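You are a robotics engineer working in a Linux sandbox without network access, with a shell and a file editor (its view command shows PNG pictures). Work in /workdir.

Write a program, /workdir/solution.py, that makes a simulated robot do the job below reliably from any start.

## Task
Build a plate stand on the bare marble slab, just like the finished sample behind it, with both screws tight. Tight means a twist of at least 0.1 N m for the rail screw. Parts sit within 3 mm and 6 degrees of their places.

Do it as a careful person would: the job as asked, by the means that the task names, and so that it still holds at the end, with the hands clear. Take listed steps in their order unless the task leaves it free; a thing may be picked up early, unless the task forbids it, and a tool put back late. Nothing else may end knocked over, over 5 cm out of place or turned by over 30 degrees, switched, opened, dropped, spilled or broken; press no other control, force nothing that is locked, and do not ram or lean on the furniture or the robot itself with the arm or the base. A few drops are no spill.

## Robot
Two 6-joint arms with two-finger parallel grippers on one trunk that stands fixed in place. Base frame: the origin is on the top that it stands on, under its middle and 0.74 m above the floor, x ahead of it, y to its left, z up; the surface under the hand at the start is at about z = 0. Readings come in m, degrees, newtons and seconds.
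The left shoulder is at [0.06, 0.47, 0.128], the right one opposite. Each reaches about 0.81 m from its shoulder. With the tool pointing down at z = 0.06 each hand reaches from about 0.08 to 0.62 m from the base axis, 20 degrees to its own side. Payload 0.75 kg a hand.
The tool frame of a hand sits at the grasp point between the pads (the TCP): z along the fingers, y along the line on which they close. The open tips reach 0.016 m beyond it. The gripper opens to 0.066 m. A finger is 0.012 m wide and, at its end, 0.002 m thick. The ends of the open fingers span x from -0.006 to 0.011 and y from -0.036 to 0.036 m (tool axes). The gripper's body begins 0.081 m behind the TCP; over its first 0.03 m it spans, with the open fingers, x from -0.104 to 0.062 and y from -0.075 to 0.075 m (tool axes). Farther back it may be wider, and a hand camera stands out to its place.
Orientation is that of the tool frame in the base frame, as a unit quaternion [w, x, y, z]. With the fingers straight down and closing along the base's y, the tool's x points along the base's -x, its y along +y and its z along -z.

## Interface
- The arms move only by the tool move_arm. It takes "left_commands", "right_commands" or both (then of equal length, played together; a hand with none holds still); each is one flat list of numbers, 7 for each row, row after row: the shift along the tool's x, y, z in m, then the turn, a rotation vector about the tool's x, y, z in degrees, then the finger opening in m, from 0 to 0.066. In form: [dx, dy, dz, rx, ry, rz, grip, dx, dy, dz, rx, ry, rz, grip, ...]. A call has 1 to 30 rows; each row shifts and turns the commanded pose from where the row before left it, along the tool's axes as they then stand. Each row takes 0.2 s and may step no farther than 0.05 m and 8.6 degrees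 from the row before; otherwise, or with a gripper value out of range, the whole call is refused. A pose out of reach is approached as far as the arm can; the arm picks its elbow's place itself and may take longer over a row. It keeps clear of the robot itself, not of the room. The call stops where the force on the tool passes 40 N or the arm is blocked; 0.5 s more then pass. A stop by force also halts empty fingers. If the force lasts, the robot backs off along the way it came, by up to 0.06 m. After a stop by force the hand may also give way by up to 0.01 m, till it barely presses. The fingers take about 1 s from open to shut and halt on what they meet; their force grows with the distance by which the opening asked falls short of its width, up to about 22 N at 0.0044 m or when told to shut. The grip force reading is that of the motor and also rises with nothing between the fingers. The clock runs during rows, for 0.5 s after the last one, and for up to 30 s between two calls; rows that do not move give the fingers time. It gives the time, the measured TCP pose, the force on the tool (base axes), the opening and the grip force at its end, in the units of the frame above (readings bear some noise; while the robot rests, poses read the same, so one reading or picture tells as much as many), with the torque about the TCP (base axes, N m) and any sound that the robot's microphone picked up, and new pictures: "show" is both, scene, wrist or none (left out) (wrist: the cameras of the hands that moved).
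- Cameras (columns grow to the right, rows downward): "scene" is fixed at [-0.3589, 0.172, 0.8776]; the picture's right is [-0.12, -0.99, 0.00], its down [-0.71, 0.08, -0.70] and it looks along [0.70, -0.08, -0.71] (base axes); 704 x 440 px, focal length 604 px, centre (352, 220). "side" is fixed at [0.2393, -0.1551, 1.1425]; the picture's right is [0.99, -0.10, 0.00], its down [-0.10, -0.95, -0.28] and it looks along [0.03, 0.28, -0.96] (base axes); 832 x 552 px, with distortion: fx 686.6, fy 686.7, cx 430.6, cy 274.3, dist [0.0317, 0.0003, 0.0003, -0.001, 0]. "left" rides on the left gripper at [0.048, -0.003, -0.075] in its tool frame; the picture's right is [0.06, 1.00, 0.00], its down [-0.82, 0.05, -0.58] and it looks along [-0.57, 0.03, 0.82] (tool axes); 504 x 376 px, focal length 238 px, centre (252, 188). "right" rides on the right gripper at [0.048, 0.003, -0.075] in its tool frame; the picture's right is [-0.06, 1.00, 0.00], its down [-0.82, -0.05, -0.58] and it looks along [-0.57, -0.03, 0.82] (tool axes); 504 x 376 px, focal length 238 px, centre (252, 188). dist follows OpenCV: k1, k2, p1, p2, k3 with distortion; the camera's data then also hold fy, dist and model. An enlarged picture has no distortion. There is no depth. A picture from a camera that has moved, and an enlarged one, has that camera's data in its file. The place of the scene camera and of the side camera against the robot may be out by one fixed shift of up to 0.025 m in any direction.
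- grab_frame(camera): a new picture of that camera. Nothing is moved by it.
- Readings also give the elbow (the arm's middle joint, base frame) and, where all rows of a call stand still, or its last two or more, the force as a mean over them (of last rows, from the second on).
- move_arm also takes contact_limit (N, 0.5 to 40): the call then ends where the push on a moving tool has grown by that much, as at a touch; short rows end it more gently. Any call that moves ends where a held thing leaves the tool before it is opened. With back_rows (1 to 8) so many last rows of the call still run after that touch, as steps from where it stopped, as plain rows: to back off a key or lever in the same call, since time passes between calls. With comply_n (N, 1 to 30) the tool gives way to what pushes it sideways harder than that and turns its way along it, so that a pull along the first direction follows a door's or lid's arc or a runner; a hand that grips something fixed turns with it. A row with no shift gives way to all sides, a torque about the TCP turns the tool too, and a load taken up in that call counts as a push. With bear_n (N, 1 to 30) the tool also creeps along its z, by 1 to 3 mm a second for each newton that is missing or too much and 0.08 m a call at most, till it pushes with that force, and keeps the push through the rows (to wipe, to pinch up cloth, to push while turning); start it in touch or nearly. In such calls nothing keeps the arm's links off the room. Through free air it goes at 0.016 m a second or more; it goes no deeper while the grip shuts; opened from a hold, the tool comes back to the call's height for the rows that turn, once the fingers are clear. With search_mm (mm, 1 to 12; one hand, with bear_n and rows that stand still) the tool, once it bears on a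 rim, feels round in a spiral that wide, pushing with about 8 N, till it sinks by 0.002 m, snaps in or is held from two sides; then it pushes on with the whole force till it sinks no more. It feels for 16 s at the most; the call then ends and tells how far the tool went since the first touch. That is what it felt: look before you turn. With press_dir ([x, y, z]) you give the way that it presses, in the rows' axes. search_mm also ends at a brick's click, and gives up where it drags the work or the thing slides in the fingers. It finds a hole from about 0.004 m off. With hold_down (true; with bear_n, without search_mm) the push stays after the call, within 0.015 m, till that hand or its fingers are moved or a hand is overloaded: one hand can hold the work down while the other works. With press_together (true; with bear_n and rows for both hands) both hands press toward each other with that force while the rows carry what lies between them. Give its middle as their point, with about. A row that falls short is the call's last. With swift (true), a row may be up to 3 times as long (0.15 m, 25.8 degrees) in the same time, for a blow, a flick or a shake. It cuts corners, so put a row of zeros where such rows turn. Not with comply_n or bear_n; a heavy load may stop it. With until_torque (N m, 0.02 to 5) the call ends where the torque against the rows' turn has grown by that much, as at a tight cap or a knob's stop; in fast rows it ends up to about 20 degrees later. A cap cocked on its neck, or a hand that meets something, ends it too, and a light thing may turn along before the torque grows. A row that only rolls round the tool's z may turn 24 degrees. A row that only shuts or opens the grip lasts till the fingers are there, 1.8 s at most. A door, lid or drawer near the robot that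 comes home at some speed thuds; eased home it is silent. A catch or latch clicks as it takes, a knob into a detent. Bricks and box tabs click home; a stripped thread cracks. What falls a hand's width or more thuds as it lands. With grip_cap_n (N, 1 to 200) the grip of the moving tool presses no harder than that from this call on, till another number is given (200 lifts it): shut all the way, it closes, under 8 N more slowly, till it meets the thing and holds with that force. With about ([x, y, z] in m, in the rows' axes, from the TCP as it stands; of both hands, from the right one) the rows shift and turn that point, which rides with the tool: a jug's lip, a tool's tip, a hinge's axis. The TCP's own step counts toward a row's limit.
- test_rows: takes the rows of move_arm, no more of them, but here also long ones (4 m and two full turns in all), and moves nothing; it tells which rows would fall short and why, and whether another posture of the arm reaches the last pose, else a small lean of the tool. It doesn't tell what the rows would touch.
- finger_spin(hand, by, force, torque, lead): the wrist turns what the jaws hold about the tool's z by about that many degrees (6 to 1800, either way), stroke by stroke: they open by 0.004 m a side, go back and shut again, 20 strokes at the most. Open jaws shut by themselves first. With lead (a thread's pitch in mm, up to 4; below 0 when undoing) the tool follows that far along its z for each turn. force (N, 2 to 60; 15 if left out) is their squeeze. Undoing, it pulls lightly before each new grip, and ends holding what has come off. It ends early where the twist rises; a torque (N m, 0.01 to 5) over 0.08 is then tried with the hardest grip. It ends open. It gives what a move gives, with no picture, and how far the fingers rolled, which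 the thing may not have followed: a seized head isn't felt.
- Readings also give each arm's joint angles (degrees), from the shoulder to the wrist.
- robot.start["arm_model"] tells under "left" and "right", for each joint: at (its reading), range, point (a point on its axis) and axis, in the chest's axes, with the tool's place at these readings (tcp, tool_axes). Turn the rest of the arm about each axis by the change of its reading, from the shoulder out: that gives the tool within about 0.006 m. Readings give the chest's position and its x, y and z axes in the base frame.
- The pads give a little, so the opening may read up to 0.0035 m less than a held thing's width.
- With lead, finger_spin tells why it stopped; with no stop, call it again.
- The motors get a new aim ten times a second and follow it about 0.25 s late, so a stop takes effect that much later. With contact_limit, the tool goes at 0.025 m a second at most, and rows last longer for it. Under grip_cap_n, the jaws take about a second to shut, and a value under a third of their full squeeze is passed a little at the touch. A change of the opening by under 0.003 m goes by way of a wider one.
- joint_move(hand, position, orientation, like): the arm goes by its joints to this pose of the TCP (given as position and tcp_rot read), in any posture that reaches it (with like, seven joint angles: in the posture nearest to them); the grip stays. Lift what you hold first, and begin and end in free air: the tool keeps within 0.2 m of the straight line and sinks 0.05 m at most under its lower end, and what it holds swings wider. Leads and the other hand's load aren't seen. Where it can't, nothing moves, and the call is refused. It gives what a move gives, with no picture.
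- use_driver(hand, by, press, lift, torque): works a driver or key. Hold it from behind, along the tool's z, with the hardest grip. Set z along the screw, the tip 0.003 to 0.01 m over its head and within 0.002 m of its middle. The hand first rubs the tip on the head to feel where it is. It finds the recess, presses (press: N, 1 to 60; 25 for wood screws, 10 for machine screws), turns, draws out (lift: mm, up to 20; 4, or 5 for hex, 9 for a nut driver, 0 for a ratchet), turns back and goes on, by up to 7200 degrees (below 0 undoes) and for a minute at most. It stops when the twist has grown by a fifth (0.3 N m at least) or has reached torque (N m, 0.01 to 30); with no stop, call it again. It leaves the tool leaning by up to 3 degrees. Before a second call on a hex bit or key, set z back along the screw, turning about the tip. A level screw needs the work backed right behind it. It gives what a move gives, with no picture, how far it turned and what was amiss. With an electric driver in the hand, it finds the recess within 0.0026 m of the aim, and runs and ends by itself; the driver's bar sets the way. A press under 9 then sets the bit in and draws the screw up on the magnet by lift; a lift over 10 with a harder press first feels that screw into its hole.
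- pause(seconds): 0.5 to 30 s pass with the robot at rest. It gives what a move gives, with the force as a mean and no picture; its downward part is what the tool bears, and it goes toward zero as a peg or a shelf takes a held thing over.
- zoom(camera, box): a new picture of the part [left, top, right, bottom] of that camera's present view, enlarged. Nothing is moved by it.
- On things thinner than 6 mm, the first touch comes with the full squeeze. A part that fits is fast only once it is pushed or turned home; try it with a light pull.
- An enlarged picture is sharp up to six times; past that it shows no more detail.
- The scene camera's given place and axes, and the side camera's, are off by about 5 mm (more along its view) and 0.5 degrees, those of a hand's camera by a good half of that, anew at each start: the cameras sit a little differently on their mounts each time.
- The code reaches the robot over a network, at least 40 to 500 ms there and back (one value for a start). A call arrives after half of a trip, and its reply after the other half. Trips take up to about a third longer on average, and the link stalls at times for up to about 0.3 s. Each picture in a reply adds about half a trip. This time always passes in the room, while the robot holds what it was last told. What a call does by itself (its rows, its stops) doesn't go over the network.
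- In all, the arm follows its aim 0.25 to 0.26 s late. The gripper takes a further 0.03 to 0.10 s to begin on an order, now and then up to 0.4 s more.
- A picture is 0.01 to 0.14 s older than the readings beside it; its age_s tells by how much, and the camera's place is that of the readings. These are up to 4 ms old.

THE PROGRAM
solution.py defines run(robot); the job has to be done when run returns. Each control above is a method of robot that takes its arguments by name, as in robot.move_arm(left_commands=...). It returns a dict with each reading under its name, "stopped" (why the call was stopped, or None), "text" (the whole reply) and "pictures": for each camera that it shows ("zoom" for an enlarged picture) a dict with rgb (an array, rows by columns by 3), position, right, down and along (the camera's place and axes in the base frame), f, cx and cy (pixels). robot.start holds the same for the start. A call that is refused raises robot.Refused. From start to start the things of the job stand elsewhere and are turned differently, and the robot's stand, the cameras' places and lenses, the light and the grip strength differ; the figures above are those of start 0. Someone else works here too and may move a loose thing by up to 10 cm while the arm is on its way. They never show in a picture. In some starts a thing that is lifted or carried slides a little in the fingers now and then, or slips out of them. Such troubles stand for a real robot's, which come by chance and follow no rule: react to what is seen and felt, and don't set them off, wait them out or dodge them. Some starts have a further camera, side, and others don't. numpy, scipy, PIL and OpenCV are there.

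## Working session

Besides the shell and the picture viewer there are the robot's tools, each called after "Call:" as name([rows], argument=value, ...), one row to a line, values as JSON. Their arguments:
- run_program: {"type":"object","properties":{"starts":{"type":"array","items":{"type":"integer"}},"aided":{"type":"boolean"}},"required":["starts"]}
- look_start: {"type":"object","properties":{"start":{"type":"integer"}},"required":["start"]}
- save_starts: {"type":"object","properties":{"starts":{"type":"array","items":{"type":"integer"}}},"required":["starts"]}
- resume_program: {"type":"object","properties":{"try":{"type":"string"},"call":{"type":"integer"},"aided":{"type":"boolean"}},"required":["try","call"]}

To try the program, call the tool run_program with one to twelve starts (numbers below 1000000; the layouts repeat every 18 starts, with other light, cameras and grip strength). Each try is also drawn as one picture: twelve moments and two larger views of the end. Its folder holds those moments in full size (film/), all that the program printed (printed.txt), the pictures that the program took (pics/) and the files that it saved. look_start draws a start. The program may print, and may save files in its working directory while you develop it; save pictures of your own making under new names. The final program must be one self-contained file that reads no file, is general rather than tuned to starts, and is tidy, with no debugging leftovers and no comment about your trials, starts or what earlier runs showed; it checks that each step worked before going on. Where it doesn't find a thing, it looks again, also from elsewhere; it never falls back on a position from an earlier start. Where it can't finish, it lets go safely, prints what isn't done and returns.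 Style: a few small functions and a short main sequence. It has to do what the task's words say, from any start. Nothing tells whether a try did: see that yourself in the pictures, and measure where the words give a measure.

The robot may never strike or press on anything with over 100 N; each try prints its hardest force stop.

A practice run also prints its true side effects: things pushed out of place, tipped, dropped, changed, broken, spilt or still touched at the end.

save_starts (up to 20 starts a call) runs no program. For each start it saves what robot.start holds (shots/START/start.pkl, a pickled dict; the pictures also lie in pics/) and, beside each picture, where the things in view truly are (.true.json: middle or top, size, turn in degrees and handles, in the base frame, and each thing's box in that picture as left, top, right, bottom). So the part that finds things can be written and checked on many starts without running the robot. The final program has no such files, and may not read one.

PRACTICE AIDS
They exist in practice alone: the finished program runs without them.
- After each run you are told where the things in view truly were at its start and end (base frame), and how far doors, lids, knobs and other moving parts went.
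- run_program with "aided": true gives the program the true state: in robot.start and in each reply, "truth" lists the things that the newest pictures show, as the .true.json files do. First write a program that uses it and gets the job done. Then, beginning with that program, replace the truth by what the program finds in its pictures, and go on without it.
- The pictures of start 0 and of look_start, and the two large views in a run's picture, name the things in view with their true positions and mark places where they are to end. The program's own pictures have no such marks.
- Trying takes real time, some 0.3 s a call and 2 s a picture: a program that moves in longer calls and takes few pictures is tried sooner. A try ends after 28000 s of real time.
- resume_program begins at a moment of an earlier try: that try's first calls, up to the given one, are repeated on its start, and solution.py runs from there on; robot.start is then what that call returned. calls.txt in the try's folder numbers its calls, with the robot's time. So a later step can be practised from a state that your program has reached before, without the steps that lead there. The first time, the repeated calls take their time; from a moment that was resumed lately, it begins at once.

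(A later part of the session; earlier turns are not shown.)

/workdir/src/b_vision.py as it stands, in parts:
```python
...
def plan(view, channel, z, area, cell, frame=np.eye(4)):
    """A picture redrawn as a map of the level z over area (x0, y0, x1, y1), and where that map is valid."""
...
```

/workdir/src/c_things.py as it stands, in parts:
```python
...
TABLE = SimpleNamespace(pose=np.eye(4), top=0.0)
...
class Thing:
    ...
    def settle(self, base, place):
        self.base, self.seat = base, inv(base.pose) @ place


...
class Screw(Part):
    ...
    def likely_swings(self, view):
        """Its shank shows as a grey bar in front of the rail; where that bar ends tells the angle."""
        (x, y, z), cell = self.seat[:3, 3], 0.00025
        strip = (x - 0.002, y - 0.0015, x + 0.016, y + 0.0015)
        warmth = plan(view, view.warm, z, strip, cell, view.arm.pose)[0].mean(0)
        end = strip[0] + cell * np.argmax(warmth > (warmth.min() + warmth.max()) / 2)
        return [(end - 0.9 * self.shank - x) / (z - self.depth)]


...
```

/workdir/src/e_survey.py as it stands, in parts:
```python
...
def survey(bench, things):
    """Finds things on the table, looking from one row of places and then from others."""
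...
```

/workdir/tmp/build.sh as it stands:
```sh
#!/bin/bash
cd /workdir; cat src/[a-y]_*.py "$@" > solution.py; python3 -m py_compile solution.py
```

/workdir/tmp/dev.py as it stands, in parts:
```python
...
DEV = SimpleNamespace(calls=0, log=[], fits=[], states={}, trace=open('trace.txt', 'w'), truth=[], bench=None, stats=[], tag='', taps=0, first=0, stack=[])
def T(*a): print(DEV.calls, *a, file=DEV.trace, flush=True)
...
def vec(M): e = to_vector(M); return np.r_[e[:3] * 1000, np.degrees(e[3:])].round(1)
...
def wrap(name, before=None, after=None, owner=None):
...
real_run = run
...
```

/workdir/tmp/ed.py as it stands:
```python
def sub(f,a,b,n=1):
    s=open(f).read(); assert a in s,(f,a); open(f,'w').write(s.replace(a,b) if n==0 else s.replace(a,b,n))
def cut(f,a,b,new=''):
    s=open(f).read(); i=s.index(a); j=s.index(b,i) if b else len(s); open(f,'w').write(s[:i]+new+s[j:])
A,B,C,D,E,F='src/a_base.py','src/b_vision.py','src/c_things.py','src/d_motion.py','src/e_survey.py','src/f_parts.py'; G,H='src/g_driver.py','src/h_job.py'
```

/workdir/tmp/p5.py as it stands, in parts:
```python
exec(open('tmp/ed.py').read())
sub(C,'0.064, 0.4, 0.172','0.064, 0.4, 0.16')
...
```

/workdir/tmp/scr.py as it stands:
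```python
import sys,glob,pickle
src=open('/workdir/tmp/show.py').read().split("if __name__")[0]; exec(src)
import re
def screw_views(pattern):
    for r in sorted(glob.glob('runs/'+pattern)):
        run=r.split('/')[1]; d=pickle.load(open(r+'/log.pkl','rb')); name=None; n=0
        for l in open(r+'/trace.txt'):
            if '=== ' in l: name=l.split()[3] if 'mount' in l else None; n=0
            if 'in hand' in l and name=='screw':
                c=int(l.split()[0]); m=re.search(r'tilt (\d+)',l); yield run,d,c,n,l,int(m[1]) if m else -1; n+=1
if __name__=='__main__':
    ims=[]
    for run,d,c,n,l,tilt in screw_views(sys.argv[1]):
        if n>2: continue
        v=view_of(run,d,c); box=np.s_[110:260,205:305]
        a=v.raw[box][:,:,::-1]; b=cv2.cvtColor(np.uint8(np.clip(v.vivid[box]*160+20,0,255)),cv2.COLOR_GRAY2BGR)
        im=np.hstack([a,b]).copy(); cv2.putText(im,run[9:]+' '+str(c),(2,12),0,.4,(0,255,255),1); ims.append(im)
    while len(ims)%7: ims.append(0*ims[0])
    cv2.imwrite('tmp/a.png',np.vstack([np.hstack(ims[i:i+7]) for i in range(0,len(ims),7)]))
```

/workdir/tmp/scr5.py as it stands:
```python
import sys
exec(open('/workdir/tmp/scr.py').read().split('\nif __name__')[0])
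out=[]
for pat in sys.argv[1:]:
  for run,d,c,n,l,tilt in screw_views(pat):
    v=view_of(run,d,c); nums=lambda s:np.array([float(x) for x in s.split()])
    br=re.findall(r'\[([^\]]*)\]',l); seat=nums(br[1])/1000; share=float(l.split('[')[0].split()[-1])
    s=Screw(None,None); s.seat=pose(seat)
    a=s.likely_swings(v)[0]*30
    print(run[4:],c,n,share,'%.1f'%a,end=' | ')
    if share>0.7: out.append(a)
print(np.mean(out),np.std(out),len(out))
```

View /workdir/tmp/a.png

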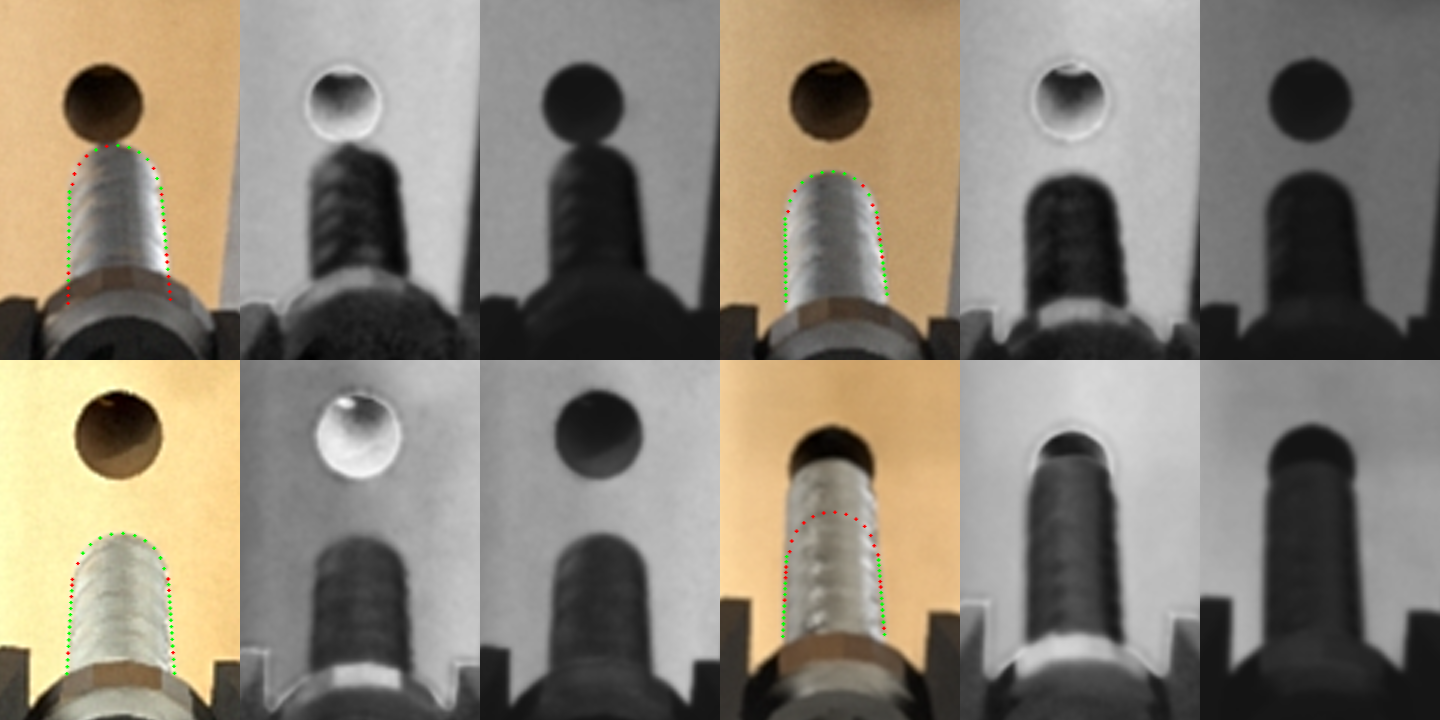

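```bash
cd /workdir; python3 - <<'E'
exec(open('tmp/ed.py').read())
cut(C,'''        strip = (x - 0.002''','''        return [(end''','''        strip = (0.001, y - 0.0015, 0.021, y + 0.0015)
        warm, vivid = (plan(view, layer, z, strip, cell, view.arm.pose)[0].mean(0) for layer in (view.warm, view.vivid))
        end = strip[0] + cell * np.argmax(vivid > (vivid[0] + vivid[np.argmax(warm)]) / 2)
''')
E
awk 'length>120{print FILENAME": "FNR": "length}' src/*.py; python3 tmp/scr5.py '056*' '053*' '048*'| tr '|' '\n' | awk '{printf "%s/%s %s %s | ", $1,$2,$4,$5}'
```

```text
start21/151 0.64 -0.1 | start21/248 0.27 -0.9 | start21/255 0.22 -0.9 | start21/261 0.68 -0.2 | start31/140 0.79 -0.1 | start31/237 0.65 0.1 | start36/193 0.73 -0.0 | start36/290 0.8 0.2 | start37/148 0.83 -0.1 | start37/160 0.79 -0.2 | start37/256 0.52 -0.4 | start40/152 0.66 -0.1 | start40/249 0.7 -0.2 | start44/139 0.91 -0.3 | start44/236 0.75 -0.3 | start45/153 0.63 -0.2 | start45/248 0.32 -4.2 | start45/253 0.76 -0.3 | start46/171 0.82 0.1 | start46/272 0.38 -3.4 | start46/277 0.57 0.0 | start49/122 0.66 0.0 | start49/221 0.72 -0.1 | start51/157 0.84 0.1 | start51/252 0.86 0.2 | start52/172 0.52 -0.1 | start52/267 0.61 -0.3 | start53/162 0.77 0.0 | start53/257 0.78 0.0 | start20/190 0.68 0.1 | start20/286 0.77 -0.1 | start21/153 0.62 2.2 | start21/162 0.52 5.7 | start21/167 0.61 5.7 | start21/174 0.59 6.9 | start21/183 0.62 3.9 | start21/188 0.5 3.5 | start21/193 0.58 4.3 | start21/202 0.6 5.6 | start21/209 0.58 5.4 | start21/218 0.5 -0.3 | start21/225 0.37 -22.7 | start21/232 0.35 -18.9 | start23/117 0.83 -0.3 | start23/213 0.72 -0.3 | start23/243 0.89 0.0 | start24/139 0.67 -0.0 | start24/235 0.88 0.0 | start26/141 0.84 -0.1 | start26/239 0.76 -0.3 | start27/206 0.64 0.1 | start27/302 0.79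 0.2 | start29/156 0.66 -0.1 | start29/254 0.89 -0.1 | start30/174 0.91 -0.1 | start30/272 0.7 -0.1 | start31/187 0.81 -0.0 | start31/285 0.76 -0.2 | start32/153 0.83 0.0 | start32/251 0.79 0.1 | start33/137 0.93 -0.1 | start33/233 0.8 0.3 | start43/149 0.71 -0.4 | start43/244 0.73 -0.4 | start0/123 0.62 0.0 | start0/220 0.71 -0.0 | start1/125 0.64 -0.2 | start1/221 0.81 -0.5 | start10/134 0.77 -0.1 | start10/230 0.7 -0.1 | start16/148 0.63 -0.1 | start16/245 0.77 -0.2 | start17/140 0.79 -0.2 | start17/236 0.68 0.8 | start2/125 0.67 0.1 | start2/221 0.8 0.0 | start4/158 0.78 -0.1 | start4/254 0.59 0.1 | start9/129 0.63 -0.1 | start9/224 0.77 -0.4 | -0.09814769103030711/0.16979827104742454   | 
```

```bash
cd /workdir; ls runs | wc -l; grep -l "" runs/*/trace.txt | wc -l; grep -h "TROUBLE" runs/*/trace.txt | sed 's/^[0-9]* //' | cut -c1-110 | sort | uniq -c | sort -rn | head -40; grep -i -E "slip|slid[^ ]|left the|leaves|thud|fell" runs/*/trace.txt | cut -c1-230 | head -20
```

```text
125
87
     18 TROUBLE in find_tip : the tip of the screwdriver is not seen
     13 TROUBLE in inspect : the screw is not seen in the fingers
     12 TROUBLE in fetch : the fingers missed the screw
     12 TROUBLE in check : the screw is not seen in its place
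     11 TROUBLE in insert : the beaker is not seen in the fingers
      7 TROUBLE in locate : the screw is not where it was
      7 TROUBLE in insert : the screw is not seen in the fingers
      7 TROUBLE in follow : a pose is out of reach
      6 TROUBLE in tighten : a screw does not get tight
      6 TROUBLE in take_driver : the hand can't get a straight grip on the screwdriver
      6 TROUBLE in survey : not found: screwdriver
      6 TROUBLE in sight : the peg is not seen on the block
      6 TROUBLE in choose_grip : a pose is out of reach
      5 TROUBLE in locate : the screwdriver is not where it was
      5 TROUBLE in gauge : the screwdriver has slid far in the fingers
      4 TROUBLE in choose_grip : the hand can't get at the peg
      3 TROUBLE in refit : the rail is not where it was
      3 TROUBLE in refit : the block is not where it was
      3 TROUBLE in put_back : the screwdriver can't be put back
      3 TROUBLE in move : a pose is out of reach
      3 TROUBLE in locate : the beaker is not where it was
      3 TROUBLE in follow : the arm was stopped: stopped in row 8 (left hand): the torque grew by the amount asked; th
      3 TROUBLE in follow : the arm was stopped: stopped in row 30 (left hand): the torque grew by the amount asked; t
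      3 TROUBLE in follow : the arm was stopped: stopped in row 19 (left hand): the torque grew by the amount asked; t
      3 TROUBLE in follow : the arm was stopped: stopped in row 14 (left hand): the torque grew by the amount asked; t
      3 TROUBLE in follow : stopped in row 4 (left hand): the held thing left the tool; the commanded pose is now the 
      2 TROUBLE in sight : the screw is not seen on the rail
      2 TROUBLE in insert : the rail is not seen in the fingers
      2 TROUBLE in insert : the rail does not go into its place
      2 TROUBLE in follow : the arm was stopped: stopped in row 7 (left hand): the torque grew by the amount asked; th
      2 TROUBLE in follow : the arm was stopped: stopped in row 4 (left hand): the torque grew by the amount asked; th
      2 TROUBLE in follow : the arm was stopped: stopped in row 28 (left hand): the torque grew by the amount asked; t
      2 TROUBLE in follow : the arm was stopped: stopped in row 23 (left hand): the torque grew by the amount asked; t
      2 TROUBLE in follow : the arm was stopped: stopped in row 20 (left hand): the torque grew by the amount asked; t
      2 TROUBLE in follow : the arm was stopped: stopped in row 16 (left hand): the torque grew by the amount asked; t
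      2 TROUBLE in follow : the arm was stopped: stopped in row 13 (left hand): the torque grew by the amount asked; t
      2 TROUBLE in follow : the arm was stopped: stopped in row 1 (left hand): the held thing left the tool; the comma
      2 TROUBLE in follow : stopped in row 8 (left hand): the held thing left the tool; the commanded pose is now the 
      2 TROUBLE in follow : stopped in row 6 (left hand): the held thing left the tool; the commanded pose is now the 
      2 TROUBLE in fetch : the screwdriver slipped out
runs/023_start13/trace.txt:68    ! move_arm stopped in row 1 (left hand): the held thing left the tool; the commanded pose is now the measured one F [-1.0, -0.4, 3.2]
runs/023_start13/trace.txt:68 TROUBLE in insert : the arm was stopped: stopped in row 1 (left hand): the held thing left the tool; the commanded pose is now the measured one
runs/033_start7/trace.txt:152    ! move_arm stopped in row 12 (left hand): the held thing left the tool; the commanded pose is now the measured one F [4.3, -3.2, 1.8]
runs/033_start7/trace.txt:152 TROUBLE in follow : the arm was stopped: stopped in row 12 (left hand): the held thing left the tool; the commanded pose is now the measured one
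runs/036_start13/trace.txt:201    ! move_arm stopped in row 1 (left hand): the held thing left the tool; the commanded pose is now the measured one F [0.3, 0.2, 0.7]
runs/036_start13/trace.txt:201 TROUBLE in follow : the arm was stopped: stopped in row 1 (left hand): the held thing left the tool; the commanded pose is now the measured one
runs/036_start6/trace.txt:108    ! move_arm stopped in row 1 (left hand): the held thing left the tool; the commanded pose is now the measured one F [4.3, -1.2, 1.1]
runs/036_start6/trace.txt:108 TROUBLE in follow : the arm was stopped: stopped in row 1 (left hand): the held thing left the tool; the commanded pose is now the measured one
runs/037_start14/trace.txt:45    ! move_arm stopped in row 13 (left hand): the held thing left the tool; the commanded pose is now the measured one F [-3.7, 4.1, -0.9]
runs/037_start14/trace.txt:45 TROUBLE in follow : the arm was stopped: stopped in row 13 (left hand): the held thing left the tool; the commanded pose is now the measured one
runs/037_start14/trace.txt:<run_path>.Trouble: the arm was stopped: stopped in row 13 (left hand): the held thing left the tool; the commanded pose is now the measured one
runs/044_start6/trace.txt:258    ! move_arm stopped in row 8 (left hand): the held thing left the tool; the commanded pose is now the measured one F [0.6, -0.9, -0.3]
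runs/044_start6/trace.txt:258 TROUBLE in follow : stopped in row 8 (left hand): the held thing left the tool; the commanded pose is now the measured one
runs/044_start6/trace.txt:362    ! move_arm stopped in row 12 (left hand): the held thing left the tool; the commanded pose is now the measured one F [0.8, -0.8, 1.8]
runs/044_start6/trace.txt:362 TROUBLE in follow : stopped in row 12 (left hand): the held thing left the tool; the commanded pose is now the measured one
runs/044_start7/trace.txt:194    ! move_arm stopped in row 8 (left hand): the held thing left the tool; the commanded pose is now the measured one F [-0.3, 0.3, -1.2]
runs/044_start7/trace.txt:194 TROUBLE in follow : stopped in row 8 (left hand): the held thing left the tool; the commanded pose is now the measured one
runs/044_start7/trace.txt:387    ! move_arm stopped in row 29 (left hand): the held thing left the tool; the commanded pose is now the measured one F [-5.4, 5.7, -4.4]
runs/044_start7/trace.txt:387 TROUBLE in follow : stopped in row 29 (left hand): the held thing left the tool; the commanded pose is now the measured one
runs/044_start9/trace.txt:307    ! move_arm stopped in row 7 (left hand): the held thing left the tool; the commanded pose is now the measured one F [-3.4, 2.8, -0.2]
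```

```bash
cd /workdir; for f in $(grep -l "held thing left" runs/*/trace.txt); do n=$(grep -n "TROUBLE.*held thing left" $f | head -1 | cut -d: -f1); echo "--- $f"; head -$n $f | grep "===" | tail -1; sed -n "$((n-4)),$((n+3))p" $f | cut -c1-150; done 2>/dev/null | head -150
```

```text
--- runs/023_start13/trace.txt
55 === mount rail 1
60    refit rail True 155 0.91 [ 0.4 -0.1  0.3 -0.   0.  -0. ]
62    refit rail True 152 0.90 [0.1 0.1 0.3 0.1 0.  0. ]
67    holding op 0.0 17.3
68    ! move_arm stopped in row 1 (left hand): the held thing left the tool; the commanded pose is now the measured one F [-1.0, -0.4, 3.2]
68 TROUBLE in insert : the arm was stopped: stopped in row 1 (left hand): the held thing left the tool; the commanded pose is now the measured one
81 survey rail [236.1 298.6  13.1]
82    grip [0] q [ 38.8 -10.  146.   12.9  35.2 -48.1]
85    refit rail True 157 0.93 [ 1.4  0.4  0.2  0.   0.  -0. ]
--- runs/033_start7/trace.txt
151 === put_back
149    tip scores ['0.27', '0.21']
149 TROUBLE in find_tip : the tip of the screwdriver is not seen
151 === put_back
152    ! move_arm stopped in row 12 (left hand): the held thing left the tool; the commanded pose is now the measured one F [4.3, -3.2, 1.8]
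152 TROUBLE in follow : the arm was stopped: stopped in row 12 (left hand): the held thing left the tool; the commanded pose is now the measured one
155 === take_driver
187 TROUBLE in survey : not found: screwdriver
190 === take_driver
--- runs/036_start13/trace.txt
200 === swing_upright
195    refit screwdriver True 145 0.64 [ 0.2 -0.6 -0.1 -0.1  0.  -0. ]
200    holding op 12.0 0.1
200 === swing_upright
201    ! move_arm stopped in row 1 (left hand): the held thing left the tool; the commanded pose is now the measured one F [0.3, 0.2, 0.7]
201 TROUBLE in follow : the arm was stopped: stopped in row 1 (left hand): the held thing left the tool; the commanded pose is now the measured one
204 === take_driver
209 survey screwdriver [373.6 -61.9  23.6]
210    grip [1] spin 0 q [ 57.9  39.2  77.8  10.2  28.7 -16. ]
--- runs/036_start6/trace.txt
96 === mount rail 2
100    refit rail True 150 0.90 [-1.1 -0.2  0.7 -0.   0.   0.1]
102    refit rail True 150 0.91 [ 0.1  0.2  1.   0.  -0.  -0. ]
107    holding op 0.0 23.9
108    ! move_arm stopped in row 1 (left hand): the held thing left the tool; the commanded pose is now the measured one F [4.3, -1.2, 1.1]
108 TROUBLE in follow : the arm was stopped: stopped in row 1 (left hand): the held thing left the tool; the commanded pose is now the measured one
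111 === mount rail 2
121 survey rail [537.1 300.6   4.9]
122    grip [0] spin 0 q [ 15.6  34.4  79.9  12.7  62.  -75.2]
--- runs/037_start14/trace.txt
--- runs/044_start6/trace.txt
195 === run_down
243      twirled [1.4 0.4 1. ] q5 -133 Mz 0.04 Fz -3.6 op 9.7
248      twirled [1.5 0.1 1. ] q5 -134 Mz 0.07 Fz 1.2 op 9.7
253      twirled [0.3 0.1 1.1] q5 -133 Mz 0.01 Fz 3.3 op 9.7
258    ! move_arm stopped in row 8 (left hand): the held thing left the tool; the commanded pose is now the measured one F [0.6, -0.9, -0.3]
258 TROUBLE in follow : stopped in row 8 (left hand): the held thing left the tool; the commanded pose is now the measured one
262 === run_down
264    refit slab 146 0.87 [ 0.9  0.   0.1  0.   0.  -0.4]
264    sight rail 191 0.81 [ 0.2  0.1  0.3  0.   0.1 -0.4] true [394.  29.] z[18. 38.] tilt 0 yaw -91.0
--- runs/044_start7/trace.txt
131 === run_down
179      twirled [0.1 0.2 0.7] q5 -133 Mz 0.07 Fz -2.7 op 9.7
184      twirled [0.8 0.4 1.2] q5 -132 Mz 0.06 Fz -1.7 op 9.7
189      twirled [-0.4  0.1  1.4] q5 -132 Mz 0.13 Fz 2.1 op 9.7
194    ! move_arm stopped in row 8 (left hand): the held thing left the tool; the commanded pose is now the measured one F [-0.3, 0.3, -1.2]
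194 TROUBLE in follow : stopped in row 8 (left hand): the held thing left the tool; the commanded pose is now the measured one
198 === run_down
200    refit slab 151 0.88 [ 0.7  0.3 -0.2  0.  -0.  -0.2]
200    sight rail 196 0.83 [-0.  -0.5  0.1 -0.   0.2 -0.2] true [393.  29.] z[18. 38.] tilt 0 yaw 90.0
--- runs/044_start9/trace.txt
244 === run_down
292      twirled [-0.1  0.4  0.6] q5 -131 Mz -0.01 Fz 2.8 op 9.6
297      twirled [-0.2  0.2  1. ] q5 -131 Mz 0.04 Fz -2.1 op 9.6
302      twirled [-1.1  0.3  1.1] q5 -131 Mz 0.12 Fz 0.9 op 9.6
307    ! move_arm stopped in row 7 (left hand): the held thing left the tool; the commanded pose is now the measured one F [-3.4, 2.8, -0.2]
307 TROUBLE in follow : stopped in row 7 (left hand): the held thing left the tool; the commanded pose is now the measured one
311 === run_down
313    refit slab 153 0.89 [ 0.1  0.1  0.1 -0.1 -0.  -0.1]
313    sight rail 192 0.81 [-0.7 -0.4  0.1  0.  -0.2  0.1] true [292.  80.] z[18. 38.] tilt 0 yaw -90.0
--- runs/047_start7/trace.txt
67    ! move_arm stopped in row 15 (left hand): the torque grew by the amount asked; the commanded pose is now the measured one F [-1.0, 0.5, -1.9]
67 TROUBLE in follow : stopped in row 15 (left hand): the torque grew by the amount asked; the commanded pose is now the measured one
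71 STROKE h -1.0 pace 3 limit 0.15: roll -120 Mz -0.08 op 9.5 (-144.0, [391.0, 134.0, 26.0]) stopped in row 15 (left hand): the torque grew by the amo
75    ! move_arm stopped in row 15 (left hand): the held thing left the tool; the commanded pose is now the measured one F [-0.1, 1.1, -0.6]
75 TROUBLE in follow : stopped in row 15 (left hand): the held thing left the tool; the commanded pose is now the measured one
79 STROKE h -1.0 pace 3 limit 0.15: roll -133 Mz -0.02 op 0.0 (-145.0, [388.0, 135.0, 26.0]) stopped in row 15 (left hand): the held thing left the to
83    ! move_arm stopped in row 4 (left hand): the held thing left the tool; the commanded pose is now the measured one F [-0.9, 1.3, -0.8]
83 TROUBLE in follow : stopped in row 4 (left hand): the held thing left the tool; the commanded pose is now the measured one
--- runs/048_start16/trace.txt
326 === take_driver
335    refit screwdriver 172 0.68 [ 0.5  0.1  0.3 -0.   0.   0.2]
337    refit screwdriver 135 0.61 [ 0.2 -0.4  0.3 -0.   0.  -0.1]
342 TROUBLE in fetch : the screwdriver slipped out
343    ! move_arm stopped in row 1 (left hand): the held thing left the tool; the commanded pose is now the measured one F [1.9, -1.3, 1.0]
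343 TROUBLE in back_off : stopped in row 1 (left hand): the held thing left the tool; the commanded pose is now the measured one
347 === take_driver
348    grip [1] spin 0 q [ 37.9  32.1  90.9  35.6  31.2 -58.3]
352    refit screwdriver 177 0.70 [ 3.7  0.8  0.5 -0.   0.  -0.6]
```

```bash
cd /workdir; cat > tmp/e19.py <<'E'
def resurvey(b, part):
    k = b.parts.index(part)
    if k > 3 and k != 5 and k % 2 == DEV.parity and not b.held and b.block.base and k not in DEV.done:
        DEV.done.append(k); old = b.block.pose; b.block.base = None
        try: survey(b, [b.block]); T('RESURVEY', k, vec(inv(old) @ b.block.pose), 'score', DEV.scores)
        except Trouble: T('RESURVEY', k, 'FAILED', DEV.scores); b.block.settle(TABLE, old)
wrap('mount', resurvey)
wrap('spot', after=lambda r, *a: setattr(DEV, 'scores', ['%.2f' % s for s, p in r[:3]]))
def experiment(robot):
    DEV.parity, DEV.done = int(robot.start['left_position'][0] * 1e4) % 2, []
    real_run(robot)
E
tmp/build.sh tmp/dev.py tmp/e19.py
```

```text
(no output)
```

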